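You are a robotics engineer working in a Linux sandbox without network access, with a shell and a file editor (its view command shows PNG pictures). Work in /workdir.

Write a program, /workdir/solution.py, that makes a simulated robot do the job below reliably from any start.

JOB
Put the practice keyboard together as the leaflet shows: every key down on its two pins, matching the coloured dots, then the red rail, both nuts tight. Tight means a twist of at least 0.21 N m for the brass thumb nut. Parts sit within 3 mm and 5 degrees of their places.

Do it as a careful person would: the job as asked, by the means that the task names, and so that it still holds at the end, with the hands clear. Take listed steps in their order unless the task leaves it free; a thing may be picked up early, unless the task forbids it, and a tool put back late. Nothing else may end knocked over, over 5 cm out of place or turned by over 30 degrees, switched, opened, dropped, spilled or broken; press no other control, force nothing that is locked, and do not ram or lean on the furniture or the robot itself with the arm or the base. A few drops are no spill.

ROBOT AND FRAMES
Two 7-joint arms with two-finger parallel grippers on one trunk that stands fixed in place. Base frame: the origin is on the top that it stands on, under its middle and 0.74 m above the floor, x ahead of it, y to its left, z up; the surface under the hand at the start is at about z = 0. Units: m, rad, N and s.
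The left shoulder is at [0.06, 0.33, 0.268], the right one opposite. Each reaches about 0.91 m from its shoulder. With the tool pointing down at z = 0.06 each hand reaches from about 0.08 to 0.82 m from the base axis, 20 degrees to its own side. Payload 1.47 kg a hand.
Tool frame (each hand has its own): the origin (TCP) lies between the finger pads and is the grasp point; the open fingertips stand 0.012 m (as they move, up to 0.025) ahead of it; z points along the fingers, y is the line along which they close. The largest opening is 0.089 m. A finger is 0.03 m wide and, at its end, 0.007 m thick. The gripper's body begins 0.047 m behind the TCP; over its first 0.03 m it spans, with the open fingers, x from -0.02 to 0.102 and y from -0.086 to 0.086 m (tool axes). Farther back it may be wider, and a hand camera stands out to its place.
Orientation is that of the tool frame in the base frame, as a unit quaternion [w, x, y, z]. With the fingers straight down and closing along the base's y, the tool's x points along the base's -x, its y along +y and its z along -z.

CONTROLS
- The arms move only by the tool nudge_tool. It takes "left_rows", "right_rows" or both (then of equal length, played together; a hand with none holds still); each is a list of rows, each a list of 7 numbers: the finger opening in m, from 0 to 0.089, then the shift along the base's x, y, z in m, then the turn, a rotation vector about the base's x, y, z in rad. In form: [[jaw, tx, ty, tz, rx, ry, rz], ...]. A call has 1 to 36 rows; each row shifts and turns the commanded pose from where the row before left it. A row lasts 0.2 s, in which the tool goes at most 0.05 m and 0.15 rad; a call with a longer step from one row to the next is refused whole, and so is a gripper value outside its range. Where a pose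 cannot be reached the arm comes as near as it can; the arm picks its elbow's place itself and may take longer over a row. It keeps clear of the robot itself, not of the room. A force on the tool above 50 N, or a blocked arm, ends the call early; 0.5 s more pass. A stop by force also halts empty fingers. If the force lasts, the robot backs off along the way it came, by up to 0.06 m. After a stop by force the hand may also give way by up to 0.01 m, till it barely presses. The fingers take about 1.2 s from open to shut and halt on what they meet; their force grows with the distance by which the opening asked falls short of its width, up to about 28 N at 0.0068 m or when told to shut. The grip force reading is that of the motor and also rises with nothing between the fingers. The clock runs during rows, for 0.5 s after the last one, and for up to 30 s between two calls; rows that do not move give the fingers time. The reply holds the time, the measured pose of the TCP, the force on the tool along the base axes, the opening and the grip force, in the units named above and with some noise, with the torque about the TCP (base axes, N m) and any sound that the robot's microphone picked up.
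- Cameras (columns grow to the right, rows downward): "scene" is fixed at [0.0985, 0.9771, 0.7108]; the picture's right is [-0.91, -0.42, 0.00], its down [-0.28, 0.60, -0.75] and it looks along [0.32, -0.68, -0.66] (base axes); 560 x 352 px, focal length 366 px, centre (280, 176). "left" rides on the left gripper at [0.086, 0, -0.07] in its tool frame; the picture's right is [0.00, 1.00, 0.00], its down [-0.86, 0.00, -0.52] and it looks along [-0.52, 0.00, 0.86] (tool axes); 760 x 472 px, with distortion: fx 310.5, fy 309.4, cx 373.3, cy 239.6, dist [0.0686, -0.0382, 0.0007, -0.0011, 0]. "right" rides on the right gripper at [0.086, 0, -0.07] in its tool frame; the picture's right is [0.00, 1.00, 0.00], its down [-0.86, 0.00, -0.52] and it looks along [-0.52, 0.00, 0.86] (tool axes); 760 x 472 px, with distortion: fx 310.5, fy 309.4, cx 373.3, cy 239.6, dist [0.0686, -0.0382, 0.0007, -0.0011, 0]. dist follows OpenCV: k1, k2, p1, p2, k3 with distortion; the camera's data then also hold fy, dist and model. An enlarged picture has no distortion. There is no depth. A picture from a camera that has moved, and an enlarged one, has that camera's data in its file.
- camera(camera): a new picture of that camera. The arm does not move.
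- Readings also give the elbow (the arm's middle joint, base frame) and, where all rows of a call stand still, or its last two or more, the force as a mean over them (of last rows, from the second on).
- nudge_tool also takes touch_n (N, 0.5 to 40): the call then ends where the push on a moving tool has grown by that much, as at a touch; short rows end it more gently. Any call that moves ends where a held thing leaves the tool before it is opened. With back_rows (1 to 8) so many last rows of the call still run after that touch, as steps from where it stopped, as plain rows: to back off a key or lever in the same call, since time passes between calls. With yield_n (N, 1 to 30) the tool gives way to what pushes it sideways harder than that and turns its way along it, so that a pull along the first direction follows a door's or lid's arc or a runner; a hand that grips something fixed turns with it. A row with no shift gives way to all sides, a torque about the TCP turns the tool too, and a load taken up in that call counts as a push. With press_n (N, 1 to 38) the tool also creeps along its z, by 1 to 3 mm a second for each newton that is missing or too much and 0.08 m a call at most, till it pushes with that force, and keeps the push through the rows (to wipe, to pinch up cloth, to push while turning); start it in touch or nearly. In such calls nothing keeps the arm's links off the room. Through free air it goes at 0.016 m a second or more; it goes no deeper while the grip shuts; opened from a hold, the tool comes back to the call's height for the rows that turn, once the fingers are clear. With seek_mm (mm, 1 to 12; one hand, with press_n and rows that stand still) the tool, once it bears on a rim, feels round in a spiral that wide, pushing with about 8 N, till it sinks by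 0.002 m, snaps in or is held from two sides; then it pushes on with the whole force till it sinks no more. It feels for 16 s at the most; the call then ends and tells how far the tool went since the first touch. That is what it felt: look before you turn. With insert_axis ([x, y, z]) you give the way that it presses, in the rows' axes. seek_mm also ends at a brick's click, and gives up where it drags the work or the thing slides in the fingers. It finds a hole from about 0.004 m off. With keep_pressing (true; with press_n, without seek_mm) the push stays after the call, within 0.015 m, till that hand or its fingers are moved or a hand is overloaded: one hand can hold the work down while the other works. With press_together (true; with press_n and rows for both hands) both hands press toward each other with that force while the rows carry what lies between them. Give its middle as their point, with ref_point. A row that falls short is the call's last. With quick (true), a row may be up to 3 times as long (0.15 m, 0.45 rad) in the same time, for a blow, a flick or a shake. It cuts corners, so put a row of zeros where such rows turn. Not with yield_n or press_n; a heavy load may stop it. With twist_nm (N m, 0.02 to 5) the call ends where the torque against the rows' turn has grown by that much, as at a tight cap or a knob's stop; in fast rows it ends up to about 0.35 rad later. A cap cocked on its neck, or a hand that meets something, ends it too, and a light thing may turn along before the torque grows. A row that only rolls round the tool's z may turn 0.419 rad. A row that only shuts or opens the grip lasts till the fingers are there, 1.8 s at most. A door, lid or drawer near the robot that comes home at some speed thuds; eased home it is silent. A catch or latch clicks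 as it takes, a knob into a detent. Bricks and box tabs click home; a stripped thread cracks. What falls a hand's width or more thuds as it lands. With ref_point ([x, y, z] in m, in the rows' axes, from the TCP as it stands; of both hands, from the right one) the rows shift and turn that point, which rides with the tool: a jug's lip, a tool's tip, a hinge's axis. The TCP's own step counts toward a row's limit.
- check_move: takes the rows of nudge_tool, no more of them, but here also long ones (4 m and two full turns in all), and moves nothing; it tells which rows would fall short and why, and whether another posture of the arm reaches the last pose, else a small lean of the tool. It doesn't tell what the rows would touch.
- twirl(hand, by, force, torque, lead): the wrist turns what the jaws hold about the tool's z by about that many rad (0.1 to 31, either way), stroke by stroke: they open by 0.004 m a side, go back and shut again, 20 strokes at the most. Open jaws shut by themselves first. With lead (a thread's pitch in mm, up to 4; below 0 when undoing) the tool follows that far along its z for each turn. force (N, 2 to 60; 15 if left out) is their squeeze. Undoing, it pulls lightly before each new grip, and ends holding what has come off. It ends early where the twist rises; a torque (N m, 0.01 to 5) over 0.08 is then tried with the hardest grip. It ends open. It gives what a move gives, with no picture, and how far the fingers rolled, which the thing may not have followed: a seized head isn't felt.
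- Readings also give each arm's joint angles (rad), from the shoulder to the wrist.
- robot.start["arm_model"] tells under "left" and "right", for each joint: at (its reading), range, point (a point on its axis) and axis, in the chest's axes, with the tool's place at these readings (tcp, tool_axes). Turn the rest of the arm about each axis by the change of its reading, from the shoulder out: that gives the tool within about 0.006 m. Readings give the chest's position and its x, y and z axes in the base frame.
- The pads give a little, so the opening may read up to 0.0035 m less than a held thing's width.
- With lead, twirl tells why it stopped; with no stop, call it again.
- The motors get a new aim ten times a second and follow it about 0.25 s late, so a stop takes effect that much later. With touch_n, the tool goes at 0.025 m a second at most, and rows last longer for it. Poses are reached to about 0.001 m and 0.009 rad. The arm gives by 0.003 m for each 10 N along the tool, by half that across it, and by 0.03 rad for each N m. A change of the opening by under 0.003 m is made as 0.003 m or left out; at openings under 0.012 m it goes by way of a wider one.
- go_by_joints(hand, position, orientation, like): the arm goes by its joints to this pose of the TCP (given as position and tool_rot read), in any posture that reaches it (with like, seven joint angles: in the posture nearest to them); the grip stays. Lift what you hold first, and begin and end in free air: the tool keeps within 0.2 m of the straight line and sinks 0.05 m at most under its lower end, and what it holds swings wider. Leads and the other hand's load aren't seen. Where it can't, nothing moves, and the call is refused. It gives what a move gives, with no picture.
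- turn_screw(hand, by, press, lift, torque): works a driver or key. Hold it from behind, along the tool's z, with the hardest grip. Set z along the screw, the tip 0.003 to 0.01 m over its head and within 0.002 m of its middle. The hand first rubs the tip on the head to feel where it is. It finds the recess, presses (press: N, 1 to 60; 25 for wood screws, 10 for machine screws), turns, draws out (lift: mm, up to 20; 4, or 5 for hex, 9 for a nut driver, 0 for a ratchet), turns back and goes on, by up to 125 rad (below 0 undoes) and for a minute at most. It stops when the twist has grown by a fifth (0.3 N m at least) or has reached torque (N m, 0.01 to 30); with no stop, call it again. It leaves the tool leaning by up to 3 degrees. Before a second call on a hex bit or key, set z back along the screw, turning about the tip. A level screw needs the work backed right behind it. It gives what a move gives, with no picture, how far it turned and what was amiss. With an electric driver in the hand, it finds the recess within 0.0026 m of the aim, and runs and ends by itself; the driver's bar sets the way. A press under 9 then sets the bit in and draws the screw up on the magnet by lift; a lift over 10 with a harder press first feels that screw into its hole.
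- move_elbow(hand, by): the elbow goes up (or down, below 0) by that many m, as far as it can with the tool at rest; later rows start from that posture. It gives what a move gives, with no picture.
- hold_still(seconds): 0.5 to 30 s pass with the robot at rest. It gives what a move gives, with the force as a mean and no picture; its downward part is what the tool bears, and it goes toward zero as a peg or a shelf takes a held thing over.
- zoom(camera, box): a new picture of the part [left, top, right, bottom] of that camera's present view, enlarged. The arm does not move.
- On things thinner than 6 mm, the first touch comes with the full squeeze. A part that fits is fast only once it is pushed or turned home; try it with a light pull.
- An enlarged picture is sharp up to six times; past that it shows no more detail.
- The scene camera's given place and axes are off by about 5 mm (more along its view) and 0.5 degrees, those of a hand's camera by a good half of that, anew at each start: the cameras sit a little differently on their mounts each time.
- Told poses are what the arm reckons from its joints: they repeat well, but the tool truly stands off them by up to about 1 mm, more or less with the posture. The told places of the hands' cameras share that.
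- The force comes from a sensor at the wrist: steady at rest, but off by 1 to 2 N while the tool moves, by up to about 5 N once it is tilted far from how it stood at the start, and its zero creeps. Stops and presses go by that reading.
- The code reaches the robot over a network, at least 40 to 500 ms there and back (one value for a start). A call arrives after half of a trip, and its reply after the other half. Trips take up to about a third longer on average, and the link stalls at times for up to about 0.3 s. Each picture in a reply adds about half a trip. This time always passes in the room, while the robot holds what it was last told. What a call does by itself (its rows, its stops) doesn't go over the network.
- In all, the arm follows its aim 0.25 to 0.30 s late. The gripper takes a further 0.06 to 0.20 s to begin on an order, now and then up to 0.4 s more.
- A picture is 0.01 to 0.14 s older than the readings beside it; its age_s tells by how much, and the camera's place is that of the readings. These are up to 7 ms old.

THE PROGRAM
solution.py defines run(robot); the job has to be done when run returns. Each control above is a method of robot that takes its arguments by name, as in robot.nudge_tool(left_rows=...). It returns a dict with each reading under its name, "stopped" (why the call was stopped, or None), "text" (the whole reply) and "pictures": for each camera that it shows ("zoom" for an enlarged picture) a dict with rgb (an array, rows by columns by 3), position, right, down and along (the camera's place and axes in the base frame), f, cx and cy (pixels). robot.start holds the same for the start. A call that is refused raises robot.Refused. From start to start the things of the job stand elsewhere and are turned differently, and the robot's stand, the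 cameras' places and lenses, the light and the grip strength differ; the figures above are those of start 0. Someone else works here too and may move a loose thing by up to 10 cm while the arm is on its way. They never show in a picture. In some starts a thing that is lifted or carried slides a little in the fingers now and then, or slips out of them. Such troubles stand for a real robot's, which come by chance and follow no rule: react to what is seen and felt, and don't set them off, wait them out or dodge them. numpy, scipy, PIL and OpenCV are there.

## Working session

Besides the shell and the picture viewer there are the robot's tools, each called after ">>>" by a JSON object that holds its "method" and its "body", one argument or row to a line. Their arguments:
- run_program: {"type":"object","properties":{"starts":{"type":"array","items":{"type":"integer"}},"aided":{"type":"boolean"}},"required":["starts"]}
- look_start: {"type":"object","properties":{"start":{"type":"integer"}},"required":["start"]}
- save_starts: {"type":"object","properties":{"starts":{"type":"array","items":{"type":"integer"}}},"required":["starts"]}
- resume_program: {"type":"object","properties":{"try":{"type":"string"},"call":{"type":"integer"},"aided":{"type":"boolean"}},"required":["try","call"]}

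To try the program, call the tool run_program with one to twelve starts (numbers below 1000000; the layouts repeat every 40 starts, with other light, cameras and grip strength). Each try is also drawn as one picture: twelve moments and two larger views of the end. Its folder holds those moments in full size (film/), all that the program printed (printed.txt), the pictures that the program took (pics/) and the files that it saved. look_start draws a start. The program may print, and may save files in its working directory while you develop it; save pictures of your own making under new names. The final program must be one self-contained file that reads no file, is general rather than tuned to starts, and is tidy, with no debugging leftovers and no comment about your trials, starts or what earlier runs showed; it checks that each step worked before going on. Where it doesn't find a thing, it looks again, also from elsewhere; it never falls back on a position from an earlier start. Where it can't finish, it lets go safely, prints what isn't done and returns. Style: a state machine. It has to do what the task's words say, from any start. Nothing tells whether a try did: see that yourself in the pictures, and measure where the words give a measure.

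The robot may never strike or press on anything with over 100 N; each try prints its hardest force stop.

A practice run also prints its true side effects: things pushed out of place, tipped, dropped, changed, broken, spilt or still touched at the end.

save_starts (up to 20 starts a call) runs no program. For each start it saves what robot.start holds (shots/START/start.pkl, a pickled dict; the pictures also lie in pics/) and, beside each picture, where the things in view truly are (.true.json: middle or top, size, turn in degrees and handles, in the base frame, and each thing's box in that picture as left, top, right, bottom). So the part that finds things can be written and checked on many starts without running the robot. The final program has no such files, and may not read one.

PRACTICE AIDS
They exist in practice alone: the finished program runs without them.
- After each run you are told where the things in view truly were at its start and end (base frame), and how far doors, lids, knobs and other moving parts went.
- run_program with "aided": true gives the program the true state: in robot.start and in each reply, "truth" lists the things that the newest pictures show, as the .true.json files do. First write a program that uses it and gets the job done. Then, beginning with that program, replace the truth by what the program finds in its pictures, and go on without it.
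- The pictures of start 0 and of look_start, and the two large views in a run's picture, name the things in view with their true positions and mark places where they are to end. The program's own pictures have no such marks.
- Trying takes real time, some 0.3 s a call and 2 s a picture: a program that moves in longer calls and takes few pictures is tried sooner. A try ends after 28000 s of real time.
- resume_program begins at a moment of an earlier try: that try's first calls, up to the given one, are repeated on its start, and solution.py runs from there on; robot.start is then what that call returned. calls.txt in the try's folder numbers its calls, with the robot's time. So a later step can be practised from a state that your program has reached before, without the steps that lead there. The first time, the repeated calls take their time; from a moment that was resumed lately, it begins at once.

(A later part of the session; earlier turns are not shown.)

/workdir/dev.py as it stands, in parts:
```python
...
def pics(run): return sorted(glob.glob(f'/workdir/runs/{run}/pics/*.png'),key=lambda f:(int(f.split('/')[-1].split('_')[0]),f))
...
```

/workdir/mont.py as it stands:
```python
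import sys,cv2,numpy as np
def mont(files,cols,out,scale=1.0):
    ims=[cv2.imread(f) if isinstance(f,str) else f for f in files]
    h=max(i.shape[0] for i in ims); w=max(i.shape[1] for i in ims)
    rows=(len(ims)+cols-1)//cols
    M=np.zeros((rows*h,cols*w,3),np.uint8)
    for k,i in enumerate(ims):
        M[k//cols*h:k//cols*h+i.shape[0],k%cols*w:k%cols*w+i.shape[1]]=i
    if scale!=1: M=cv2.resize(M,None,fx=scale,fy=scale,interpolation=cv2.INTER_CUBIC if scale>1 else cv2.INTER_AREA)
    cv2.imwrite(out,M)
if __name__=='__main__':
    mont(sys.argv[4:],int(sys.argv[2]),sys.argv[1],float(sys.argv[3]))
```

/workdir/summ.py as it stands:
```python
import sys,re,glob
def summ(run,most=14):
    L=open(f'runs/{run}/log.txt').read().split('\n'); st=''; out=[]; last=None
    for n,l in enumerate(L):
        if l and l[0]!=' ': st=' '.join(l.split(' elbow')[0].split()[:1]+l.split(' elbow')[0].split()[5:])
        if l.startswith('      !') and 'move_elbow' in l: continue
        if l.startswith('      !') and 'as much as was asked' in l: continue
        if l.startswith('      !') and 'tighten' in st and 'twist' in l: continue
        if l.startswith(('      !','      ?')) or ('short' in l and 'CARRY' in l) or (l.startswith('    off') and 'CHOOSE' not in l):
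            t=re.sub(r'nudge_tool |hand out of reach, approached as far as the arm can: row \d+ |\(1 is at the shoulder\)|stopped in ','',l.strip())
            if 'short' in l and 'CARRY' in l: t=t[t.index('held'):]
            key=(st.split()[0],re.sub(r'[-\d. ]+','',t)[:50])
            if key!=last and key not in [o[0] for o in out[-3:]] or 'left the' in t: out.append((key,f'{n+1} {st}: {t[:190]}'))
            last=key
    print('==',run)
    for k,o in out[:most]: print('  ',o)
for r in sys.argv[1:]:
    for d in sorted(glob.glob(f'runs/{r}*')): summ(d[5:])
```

View /workdir/v/a.png

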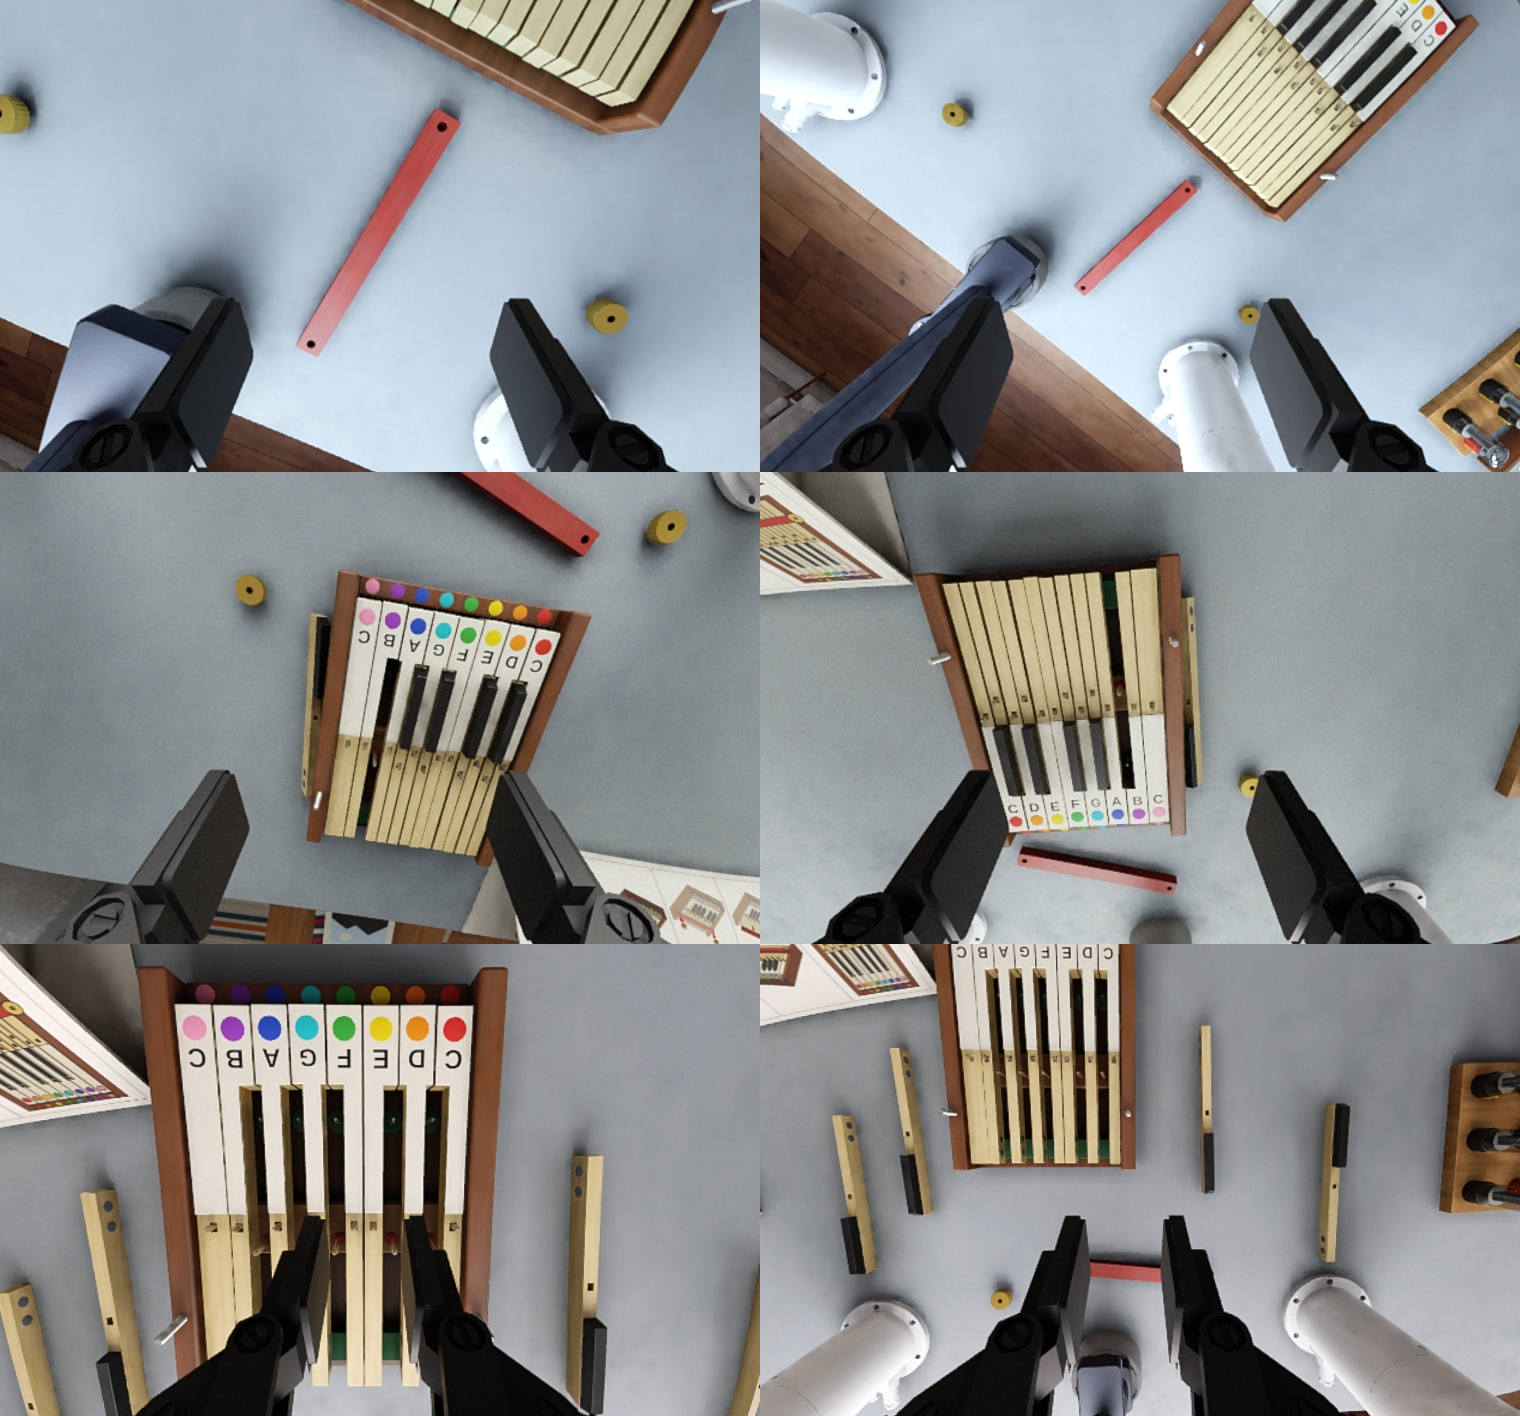

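```bash
cd /workdir; python3 summ.py 030_start1 030_start2 030_start3 030_start4 2>/dev/null | awk '/^==/{s=seen[$2]++} !s' | grep -v -E "twist|torque" | sed -E 's/ +/ /g; s/\(left hand\)|\(right hand\)//; s/the arm would/would/' | cut -c1-170
```

```text
== 030_start1
 153 lower white key A right: held [0.1 -0.6 0.9 | -0 -3 1] short 3.8 CARRY
== 030_start11
 265 inspect white key top C left: off [0.97 0.11 1.74] INSPECT
== 030_start17
 408 lower thumb nut 1 right: held [-0.1 -0.2 -0.0 | -0 -2 -0] short 5.2 CARRY
== 030_start19
 255 carry black key 3 right: ! 292 row 4 : the held thing left the tool [] [0.44 0.09 0.17]
 393 lower thumb nut 1 right: held [-0.1 -0.3 -0.4 | -0 -8 0] short 5.4 CARRY
== 030_start2
 136 carry white key A right: ! 188 row 4 : the held thing left the tool [] [ 0.42 -0.25 0.17]
 347 lower red rail right: held [-1.1 -0.2 -3.5 | 0 17 -0] short 20.1 CARRY
 374 carry thumb nut 1 right: ! 423 row 6 : the held thing left the tool ['heard: thud'] [0.38 0. 0.17]
 380 hunt thumb nut 1 right: ? truth nut [0.295, -0.112, 0.008] -121.0 0
 460 lower thumb nut 2 right: held [0.5 -0.4 0.4 | 0 -2 0] short 6.5 CARRY
== 030_start26
 198 lower white key top C left: held [-0.5 -0.8 -1.0 | -0 -3 -2] short 15.4 CARRY
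 398 shift thumb nut 1 right: ! 441 row 4 : the held thing left the tool ['heard: thud'] [0.06 0.15 0.17]
 403 hunt thumb nut 1 right: ! 448 row 17 : the arm was blocked (arm near the other arm) ['right (row 17: would meet the other arm; short by 0.031 m and 0.035 rad)'] [0.0
 404 hunt thumb nut 1 right: ? tilted 124 brass thumb nut [0.042, 0.162, 0.013] 19.0 90
 405 hunt thumb nut 1 right: ! 450 ['right (row 2: would meet the other arm; short by 0.011 m and 0.035 rad)'] [0.05 0.17 0.28]
 410 hunt thumb nut 1 right: ? truth nut [0.042, 0.162, 0.013] 19.0 90
 442 lower thumb nut 1 left: held [-0.2 0.0 0.5 | -0 -12 -0] short 4.4 CARRY
 497 carry thumb nut 2 right: ! 646 row 4 : the held thing left the tool [] [ 0.36 -0.13 0.17]
 503 hunt thumb nut 2 right: ? truth nut [0.461, 0.139, 0.079] -101.0 0
 510 shift thumb nut 2 right: ! 674 row 27 : the force on the tool passed its limit at 50 N (the readings are from after th [] [ 0.34 -0.13 0.03]
== 030_start29
 25 carry white key C left: ! 88 row 4 : the held thing left the tool ['heard: thud'] [ 0.47 -0.21 0.17]
 408 inspect red rail left: off [0.06 0.08 0.95] INSPECT
== 030_start3
 47 carry white key D left: ! 97 row 4 : the held thing left the tool [] [0.37 0.28 0.17]
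 366 carry red rail left: ! 404 row 4 : the held thing left the tool [] [ 0.16 -0.07 0.17]
 391 inspect red rail left: ? tilted 130 key stop rail [0.44, 0.037, 0.064] 92.0 180
 426 lower thumb nut 1 left: held [0.3 0.5 -0.2 | -0 -3 -0] short 5.8 CARRY
== 030_start36
 300 carry black key 3 left: ! 355 row 4 : the held thing left the tool [] [0.47 0.03 0.17]
 315 carry black key 3 left: ! 374 row 4 : the held thing left the tool [] [0.47 0.03 0.17]
 411 lower red rail left: held [-0.1 -0.1 -0.3 | -0 -8 0] short 0.2 CARRY
== 030_start4
 434 lower thumb nut 2 left: held [0.7 -0.3 -0.2 | -0 -9 0] short 4.5 CARRY
```

```bash
cd /workdir && for s in 1 2 3 4 17 19 26 29 36; do echo "== $s: $(grep -A7 -E '^lower.*(nut)' runs/030_start$s/log.txt | grep -E '^    F.* short' | sed -E 's/ +/ /g; s/\] \[.*short/] /; s/^ F //' | tr '\n' ';')"; done; for s in 1 2 3 4 17 19 26 29 36; do echo "== $s: $(grep -A7 -E '^lower.*(rail)' runs/030_start$s/log.txt | grep -E '^    F.* short' | sed -E 's/ +/ /g; s/\] \[.*short/] /; s/^ F //' | tr '\n' ';')"; done; sed -n 400,416p runs/030_start17/log.txt | cut -c1-180; grep -A8 "^tighten" runs/030_start3/log.txt | head -24 | cut -c1-220
```

```text
== 1: [ 0.2 0.8 -1.2]  6.0 CARRY;[-0.1 0.4 -1.6]  5.5 CARRY;[-0.1 0.2 -0.1]  0.4 TIGHTEN;[-1. -0.3 -0.8]  1.0 TIGHTEN;
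== 2: [0.9 0.5 0.7]  1.1 TIGHTEN;[ 0.3 -0.1 -0.4]  6.5 CARRY;[ 0.9 -0.8 0. ]  1.7 TIGHTEN;
== 3: [ 0. 0.2 -0.5]  5.8 CARRY;[-2.9 -0.2 3.4]  1.0 TIGHTEN;[ 0. 0.1 -0.6]  2.0 TIGHTEN;
== 4: [ 0.6 -0.4 0.8]  -0.2 TIGHTEN;[ 0.5 0.5 -0.4]  4.5 CARRY;[-0.9 4.6 1.5]  0.0 TIGHTEN;
== 17: [-1.3 -0.1 -1.5]  5.2 CARRY;[-1.1 -0.4 -1.6]  5.1 CARRY;[-1. -0.3 -1.9]  5.5 CARRY;[-1.2 -0.5 -1.7]  5.1 CARRY;[-1.3 -0.6 -1.7]  5.8 SHIFT;[-2.4 -0.7 0.1]  0.6 TIGHTEN;[-4.4 -0.7 -1.3]  4.0 TIGHTEN;
== 19: [ 0.2 0.1 -1.5]  5.4 CARRY;[ 0.8 0.1 -1.4]  4.9 CARRY;[ 0.5 0.2 -1.6]  4.0 CARRY;[ 0.3 0.1 -1.7]  5.8 CARRY;[ 0. 0.2 -1.5]  5.8 SHIFT;[-0.3 -0.8 -0.5]  1.2 TIGHTEN;[-0.7 0.6 -0.7]  0.7 TIGHTEN;
== 26: [-0.4 -0.1 -1. ]  4.4 CARRY;[-0.6 -0.5 -0.5]  0.1 TIGHTEN;[-3. -0.7 2. ]  1.1 TIGHTEN;
== 29: [ 0.7 -0.9 0.3]  0.8 TIGHTEN;[ 0.5 -0.5 0.5]  1.5 TIGHTEN;
== 36: [-0.4 -0.9 0.2]  0.7 TIGHTEN;[-0.3 -0.4 -0.1]  1.3 TIGHTEN;
== 1: [-0.1 0.7 -1.4]  26.5 CARRY;[ 0.1 0.5 -1.2]  24.9 CARRY;[ 0. -2.4 0.2]  0.1 RELEASE;
== 2: [ 0. 0.3 -0.5]  20.1 CARRY;[ 0.2 2. -1.1]  4.3 RELEASE;
== 3: [ 0.2 0. -0.1]  -0.1 RELEASE;
== 4: [0.1 0.2 0.1]  -0.5 RELEASE;
== 17: [-1. 0.1 -1.3]  0.5 RELEASE;
== 19: [ 1.2 -2.1 -1. ]  -0.3 RELEASE;
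== 26: [-0.6 0.8 0.3]  0.7 RELEASE;
== 29: [ 0.5 -0.3 -0.3]  0.3 RELEASE;
== 36: [-0.2 0.4 -0.9]  0.2 CARRY;[ 0.5 -3. 0.3]  0.2 RELEASE;
    p124 search nut [-0.5 -0.3 0.1 | 0 4 -0] sh 0.97 e 1.00 n 33 col 0.97
    p124 search dots [-0.2 0.4 -0.1 | 0 -0 1] sh 0.95 e 0.94 n 78 col 0.47
    p124 fit frame [-0.0 0.0 -0.1 | 0 -0 0] sh 0.93 e 1.00 n 81 col 0.47
    F [-2.2 -1.  -2.8] [ 0.27 -0.3  -0.11] w 0.0267 held [-0.5 -0.3 0.1 | 0 4 -0]  LOWER
lower call 456 t 963.7 thumb nut 1 right elbow z 0.5372 [ 1.  -0.6 -0.8  2.7  0.   0.8 -1.3]
    p125 search nut [0.8 0.0 -0.2 | -0 -5 -0] sh 0.97 e 1.00 n 32 col 0.97
      ! 459 nudge_tool stopped in row 24 (right hand): the force on the tool changed by as much as was asked [] [ 0.5  -0.1   0.11]
    p126 search nut [-0.4 0.1 0.1 | -0 -2 -0] sh 0.88 e 0.93 n 32 col 0.97
    F [-1.3 -0.1 -1.5] [ 0.03 -0.19  0.01] w 0.0267 held [-0.1 -0.2 -0.0 | -0 -2 -0] short 5.2 CARRY
carry call 461 t 974.8 thumb nut 1 right elbow z 0.5389 [ 1.2  0.3 -0.7  2.1  0.2  0.9 -1.3]
    p127 search nut [0.1 -0.4 0.3 | 0 9 -0] sh 0.94 e 0.87 n 32 col 0.97
    p127 search dots [-0.0 -0.1 0.1 | -0 0 -0] sh 0.92 e 0.93 n 65 col 0.33
    p127 fit frame [0.0 -0.0 0.1 | 0 0 -0] sh 0.92 e 0.93 n 65 col 0.33
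    F [-2.3 -1.  -2.8] [ 0.29 -0.31 -0.12] w 0.0267 held [0.0 -0.6 0.3 | 0 7 -0]  LOWER
lower call 464 t 977.8 thumb nut 1 right elbow z 0.5401 [ 1.1 -0.5 -0.8  2.7  0.   0.7 -1.2]
    p128 search nut [0.1 0.3 -0.1 | -0 -7 -0] sh 0.94 e 1.00 n 32 col 0.97
      ! 467 nudge_tool stopped in row 24 (right hand): the force on the tool changed by as much as was asked [] [ 0.5  -0.1   0.11]
tighten call 485 t 922.5 thumb nut 1 left elbow z 0.559 [ 0.5  0.  -0.   2.4  0.   0.7 -1.1]
recover call 499 t 960.5 thumb nut 1 left elbow z 0.5598 [ 0.4  0.   0.1  2.4 -0.   0.7 -0.9]
tighten call 502 t 964.2 thumb nut 1 left elbow z 0.565 [ 0.4 -0.1  0.1  2.3  0.   0.9 -0.9]
recover call 562 t 1131.8 thumb nut 1 left elbow z 0.5589 [ 0.2  0.   0.2  2.4 -0.   0.7 -0.9]
tighten call 565 t 1135.6 thumb nut 1 left elbow z 0.565 [ 0.2 -0.1  0.2  2.3  0.   0.9 -1. ]
      ! 579 nudge_tool stopped in row 6 (left hand): the torque grew by the amount asked [] [0.44 0.14 0.1 ]
      ! 583 nudge_tool stopped in row 2 (left hand): the torque grew by the amount asked [] [0.43 0.14 0.1 ]
    F [-0.1 -0.3  0. ] [-0.03 -0.04 -0.07] w 0.0269 held   RELEASE
release call 583 t 1174.1 thumb nut 1 left elbow z 0.5588 [ 0.2  0.   0.2  2.4 -0.   0.7 -0.9]
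inspect call 585 t 1177.2 thumb nut 1 left elbow z 0.5631 [ 0.2 -0.   0.2  2.4  0.   0.8 -1. ]
    p142 search dots [-0.0 1.3 0.2 | 0 0 4] sh 0.93 e 0.92 n 99 col 0.66
    p142 fit frame [0.0 0.2 0.1 | -0 0 1] sh 0.90 e 0.93 n 107 col 0.66
    p142 fit nut [1.7 -0.5 -3.6 | 1 -2 0] sh 0.91 e 0.85 n 44 col 0.97
--
tighten call 623 t 1253.5 thumb nut 2 left elbow z 0.515 [ 0.7  0.4  0.1  1.9 -0.   0.9 -0.7]
      ! 687 nudge_tool stopped in row 17 (left hand): the torque grew by the amount asked [] [ 0.45 -0.07  0.1 ]
      ! 691 nudge_tool stopped in row 3 (left hand): the torque grew by the amount asked [] [ 0.45 -0.07  0.1 ]
    F [ 0.5 -0.6 -0.2] [ 0.12  0.05 -0.3 ] w 0.0262 held   RELEASE
release call 691 t 1448.0 thumb nut 2 left elbow z 0.5141 [ 0.7  0.4  0.1  1.9 -0.1  0.9 -0.7]
inspect call 693 t 1450.7 thumb nut 2 left elbow z 0.5241 [ 0.7  0.4  0.1  1.8 -0.1  0.9 -0.7]
    p150 search dots [0.3 0.0 -0.0 | 0 -0 1] sh 0.96 e 0.90 n 91 col 0.66
    p150 fit frame [-0.0 -0.0 -0.0 | 0 -0 -0] sh 0.97 e 0.95 n 91 col 0.66
    p150 fit nut [1.3 0.4 -3.8 | -1 31 0] sh 0.84 e 0.90 n 44 col 0.93
```

```bash
cd /workdir && sed -n 364,392p runs/030_start3/log.txt | grep -E "^    p" | cut -c1-100; python3 -c "
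from dev import *
from mont import mont
g=lambda r,k: cv2.imread(pics(r)[k])
mont([g('030_start3',k) for k in (118,119,121,126)],2,'v/a.png')"
```

```text
    p124 anyhow rail [170. -18.  12.] [ 78.   0. -45.] 0.83 1604
    plan rail left cost 0.59 open 0.0290 w 0.0220 along -0.075 q 0 left 0 [154. -91.  30.] [78.  0. 
    p125 detect rail [169.9 -17.3 -0.2 | -1 -0 -1788] 0.87 130 0.96 ; [169.9 -17.3 -0.2 | -0 0 1354]
    plan rail left cost 0.59 open 0.0290 w 0.0220 along 0.075 q 0 left 0 [154. -91.  30.] [78.  0. -
    p126 fit rail [0.0 -0.2 -0.5 | 0 -3 -0] sh 0.93 e 0.75 n 130 col 0.95
    p127 search rail [1.8 -0.4 -0.3 | -0 8 0] sh 0.97 e 1.00 n 64 col 0.47
    p127 search dots [0.5 1.1 -0.3 | 0 -0 3] sh 0.96 e 0.94 n 70 col 0.47
    p127 fit frame [-0.1 0.1 -0.2 | 0 -0 1] sh 0.91 e 1.00 n 76 col 0.47
    p128 search rail [0.5 -0.4 -0.2 | -0 -4 0] sh 0.89 e 0.60 n 63 col 0.47
    p129 search rail [0.3 -0.2 -0.3 | -0 -2 0] sh 0.89 e 0.60 n 63 col 0.47
    p130 search dots [-0.5 -0.5 -0.5 | -0 -0 -1] sh 0.93 e 0.92 n 104 col 0.94
```

View /workdir/v/a.png

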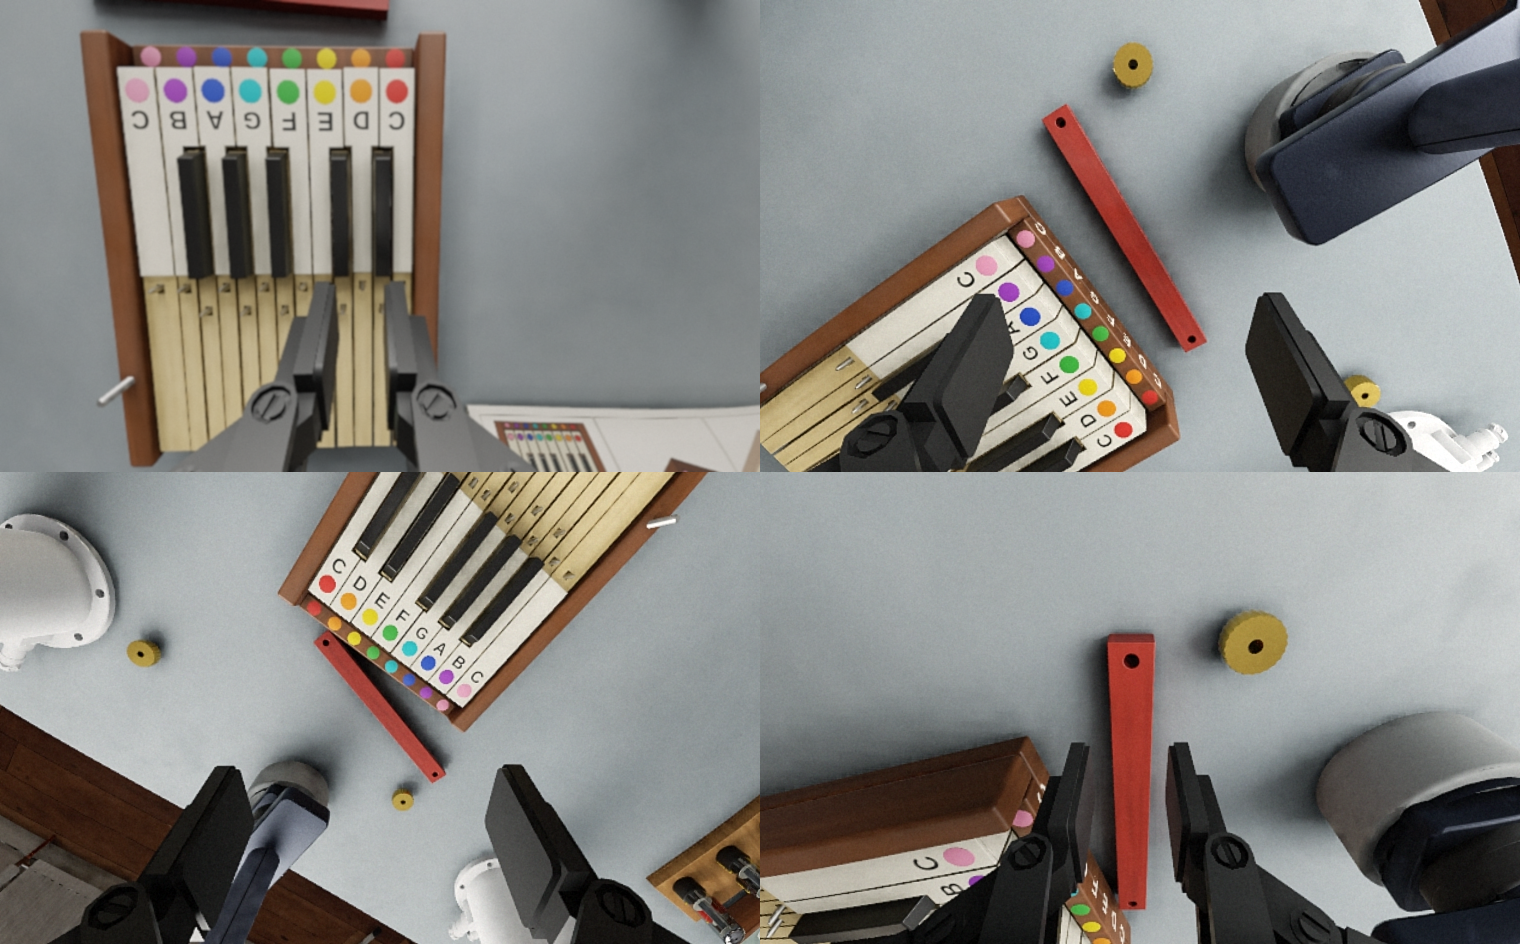

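```bash
cd /workdir; wc -l src/*.py; cat src/e_job.py
```

```text
   89 src/a_base.py
  255 src/b_shapes.py
  430 src/c_vision.py
  215 src/d_arm.py
  220 src/e_job.py
  649 src/f_machine.py
 1858 total


# ---------------------------------------------------------------- the job

@dataclass
class Step:
    """One line of the leaflet: a kind of part and its pose in the frame when it is in place."""
    name: str
    kind: str
    seat: np.ndarray
    fitted: bool = False


def leaflet():
    def at(x, y, z, yaw=0.0):
        return pose(np.array([x, y, z]) * MM, yaw)

    steps = [Step(f"white key {note}", note, at(WHITE_PIN_X, y, FELT_Z)) for note, y in zip(NOTES, WHITE_Y)]
    steps += [Step(f"black key {k + 1}", "black", at(BLACK_PIN_X, y, FELT_Z)) for k, y in enumerate(BLACK_Y)]
    steps.append(Step("red rail", "rail", at(STUD_X, 0, CHEEK_Z, np.pi / 2)))
    steps += [Step(f"thumb nut {k + 1}", "nut", at(STUD_X, y, CHEEK_Z + 14)) for k, y in enumerate((STUD_Y, -STUD_Y))]
    return steps


def fitting_places(kind):
    """Where along a part it is gripped to be put in its seat, the best place first.

    Keys are held behind the balance pins and clear of the studs.
    """
    if kind in ("rail", "nut"):
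        return np.arange(-15, -80, -15) * MM if kind == "rail" else np.zeros(1)
    in_frame = np.array([55, 60] if kind in (NOTES[0], NOTES[-1]) else [55, 65, 75, 85])
    return (in_frame - (BLACK_PIN_X if kind == "black" else WHITE_PIN_X)) * MM


def moving_places(kind):
    """Where along a key or the rail it can be gripped just to move it."""
    ends = SHAPES[kind].corners[:, 0]
    return np.linspace(ends.min() + 0.008, ends.max() - 0.008, 18)


@dataclass
class Grasp:
    """A way to hold a part."""
    hand: np.ndarray        # in the part's own frame
    width: float
    lying: np.ndarray       # how the part is turned when this hand sets it down
    along: float = 0.0
    quarter: int = 0


def side_grasp(kind, along, quarter=0, yaw=0.0, pitch=0.0):
    """The grasp at a place along a part, from above its top or some quarter turns round its length."""
    face, skin = pose(roll=quarter * np.pi / 2), SHAPES[kind].skin[:, :3]
    section = apply(inverse(face), skin[np.abs(skin[:, 0] - along) < 0.016])
    (_, left, bottom), (_, right, top) = section.min(0), section.max(0)
    depth = {"rail": 0.009, "nut": 0.011}.get(kind, 0.008)
    tips = bottom + np.clip(top - bottom - depth, 0.003 + 0.015 * abs(np.sin(pitch)), 0.012)
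    hand = backed(face @ pose((along, (left + right) / 2, tips), yaw, pitch), fingertip(right - left))
    return Grasp(hand, right - left, inverse(face), along, quarter)


def turning_grasps(nut):
    """Grasps across the wheel of a nut that lies at a pose, each with what speaks against it.

    The hand leans one way as it takes the nut and the other way as it sets it down, and so
    turns it toward upright. It may lean less toward its camera's side than away from it.
    """
    tilt, width = np.arccos(np.clip(nut[2, 2], -1, 1)), 2 * WHEEL_RADIUS * MM
    ground = apply(nut, SHAPES["nut"].skin[:, :3])[:, 2].min()
    wheel = apply(nut, (0, 0, 0.011))
    wheel[2] = max(wheel[2], ground + 0.008)
    yaws = np.arange(16) * np.pi / 8 if np.sin(tilt) < 0.3 else [np.arctan2(nut[1, 2], nut[0, 2])]
    for yaw, (flip, back, forth), off in itertools.product(yaws, ((0, -0.52, 0.78), (np.pi, -0.78, 0.52)), range(-9, 10, 3)):
        for lean in np.linspace(back, forth, 6):
            tips = pose(wheel, yaw, lean) @ pose((-off * MM, 0, -0.0035))
            if apply(tips, grid((-0.015, 0.015), 0, 0))[:, 2].min() > ground + 0.001:
                left = max(tilt - (lean - back), 0)
                hand = inverse(nut) @ backed(tips @ pose(yaw=flip), fingertip(width))
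                lying = pose(pitch=left - tilt) @ pose(yaw=-yaw) @ pose(-nut[:3, 3]) @ nut
                yield Grasp(hand, width, lying), 2 * left + 0.02 * abs(off)


def gripper_clearance(hand, opening, points):
    """How far the gripper stays from the nearest of some points on other things."""
    inner = opening / 2 / MM
    solids = np.array([     # x from, x to, |y| from, |y| to, lowest z: pads, their backs, links, body, camera
        (-15.5, 15.5, inner, inner + 7.3, -25), (-9, 9, inner, inner + 14, -16.5), (-14, 14, inner, inner + 18, 13),
        (-9, 9, inner, inner + 26, 18), (-9, 9, inner, inner + 38, 26), (-9, 9, inner, inner + 60, 32),
        (-31, 26, 0, 52, 46), (-112, -70, 0, 25, 63)]) * MM
    x, y, z = apply(inverse(hand), points).T[:, :, None]
    outside = np.maximum.reduce([solids[:, 0] - x, x - solids[:, 1], solids[:, 2] - abs(y), abs(y) - solids[:, 3],
                                 solids[:, 4] - z])
    return float(outside.min(initial=0.05))


@dataclass
class Plan:
    """One way to take a part, to its seat or else to a free spot on the table."""
    cost: float
    part: Sighting
    arm: Arm
    grasp: Grasp
    opening: float
    seat: np.ndarray = None     # in the frame

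    @property
    def hand(self):
        return self.part.pose @ self.grasp.hand


# Camera places for the left arm, mirrored for the right: over the table (x, y, yaw),
# and about the frame's middle (x, y, z, yaw, tilt).
LOOKOUTS = [(0.42, 0.13, 0.0), (0.18, 0.09, -0.5), (0.27, 0.28, 0.0), (0.26, 0.47, 0.65), (0.33, 0.5, 1.5)]
STUDY = [(-0.02, 0, 0.27, 0, 0.5), (-0.13, 0.09, 0.27, -0.5, 0.3), (-0.14, 0, 0.22, 0, 0.05),
         (-0.13, -0.09, 0.27, 0.6, 0.3), (0, -0.08, 0.25, 1.57, 0.4), (-0.02, -0.1, 0.2, 1.57, 0),
         (0.04, -0.05, 0.29, 2.5, 0.4)]
CARRY_HEIGHT, HOVER = 0.17, 0.05
MEETING = (0.33, 0, 0.17)   # where one hand passes a part to the other
NEAREST = 0.17          # the wrist's least reach from the shoulder
WRIST = (0, 0, 0.15)

# Spreads for the fits. The pads keep a part parallel to themselves.
IN_HAND = (0.002, 0.001, 0.001, 1e-5, 0.03, 0.008)
RAIL_IN_HAND = (0.002, 0.001, 0.0005, 1e-5, 0.03, 1e-5)
STANDING = (0.003, 0.003, 0.0005, 0.001, 0.001, 0.01)
SEATED = (0.001, 0.0003, 0.003, 0.003, 0.03, 0.003)
ROUND_ABOUT = [pose((x * MM, y * MM, 0)) for x, y, _ in grid((-9, 0, 9), (-9, 0, 9), 0)]

BORNE_OUT = 0.15        # least share of a fallen part that the pictures have to bear out; twice that of a nut
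TIGHT = 0.27            # N m; the job asks for 0.21
PITCH = 0.001
MOST_STROKES, MOST_VISITS = 45, 14

CELL = 0.005
TABLE_CELLS = np.stack(np.meshgrid(np.arange(0, 0.65, CELL), np.arange(-0.85, 0.9, CELL), 0, indexing="ij"), -1)[:, :, 0]
CLUTTER_HEIGHT = 0.12   # assumed for whatever else stands on the table


def believable(seen):
    return seen.share > 0.7 and seen.colour > (1.25 - seen.share if seen.kind == "nut" else 0.6) and seen.count >= 25


def confirm_upright(views, part):
    """The part as the best of some pictures shows it standing on the table, if one does.

    A fallen nut looks much the same upside down, but then the pictures disagree on its place.
    """
    middle = SHAPES[part.kind].middle
    if part.pose[2, 2] < {"rail": -1, "nut": -0.96}.get(part.kind, 0.9) or part.middle[2] > middle[2] + 0.008:
        return None
    guess = pose((*part.middle[:2], 0), heading(part.pose)) @ pose((-middle[0], -middle[1], 0))
    fits = [refit(view, part.kind, guess, reach=7 * MM) for view in views]
    fits = [seen for seen in fits if believable(seen) and seen.share > 0.7 + 0.15 * (part.astray and part.kind != "nut")]
    if part.astray and part.kind == "nut":
        gaps = [apart(a.pose, b.pose) for a, b in itertools.combinations(fits, 2)]
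        if not gaps or np.median(gaps) > 1.8 * MM:
            return None
    return max(fits, key=lambda seen: seen.merit, default=None)


def on_cells(points):
    """The table's cells that lie under some points."""
    covered = np.zeros(TABLE_CELLS.shape[:2], bool)
    cells = np.rint((points - TABLE_CELLS[0, 0])[:, :2] / CELL).astype(int)
    covered[tuple(cells[((cells >= 0) & (cells < covered.shape)).all(1)].T)] = True
    return covered


def key_release(step, held):
    """A key's pose in the frame as it is let go.

    The fingers have to stay above the neighbours, so the key is tilted nose down
    till its front pin has entered as well; it slides the rest down its pins.
    """
    black = step.kind == "black"
    beside = CHEEK_Z if step.kind in (NOTES[0], NOTES[-1]) else FELT_Z + 20
    front = ((BLACK_FRONT_X - BLACK_PIN_X) if black else (WHITE_FRONT_X - WHITE_PIN_X)) * MM
    tip = apply(inverse(held), [-0.015, 0, -fingertip(0)])
    nose = (FELT_Z + 3.5) * MM
    tilt = np.clip(((beside + 1) * MM - tip[2] - nose) / (tip[0] - front), 0, 0.1)
    return pose(step.seat[:3, 3] + (0, 0, nose - FELT_Z * MM - front * tilt), 0, -tilt)


def descent(goal, height, snags, radius, lean=0.0):
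    """A part's poses on its way down to a goal, from a height above it.

    Within the ranges of height where it may snag on a tip, it creeps and circles by `radius`.
    It leans lengthwise for most of the way, so that one end meets its tip before the other.
    """
    way = []
    while height > 0:
        circling = radius and any(low < height <= high for low, high in snags)
        phase = len(way) * np.pi / 3
        circle = radius * circling * np.array([np.cos(phase), np.sin(phase), 0, 0, 0, 5.5 * np.sin(1.4 * phase)])
        way.append(raised(goal, height) @ twist(circle) @ pose(pitch=lean * min(height / 0.012, 1)))
        creep = 0.3 * MM if circling else 4 * MM
        height = max([height - creep] + [high for _, high in snags if high < height])
    return way + [goal]


class State(Enum):
    ORIENT = auto()
    CALIBRATE = auto()
    SURVEY = auto()
    CHOOSE = auto()
    HUNT = auto()
    LOCATE = auto()
    GRASP = auto()
    HANDOVER = auto()
    SHIFT = auto()
    CARRY = auto()
    LOWER = auto()
    TIGHTEN = auto()
    RELEASE = auto()
    INSPECT = auto()
    RECOVER = auto()
    FINISH = auto()
```

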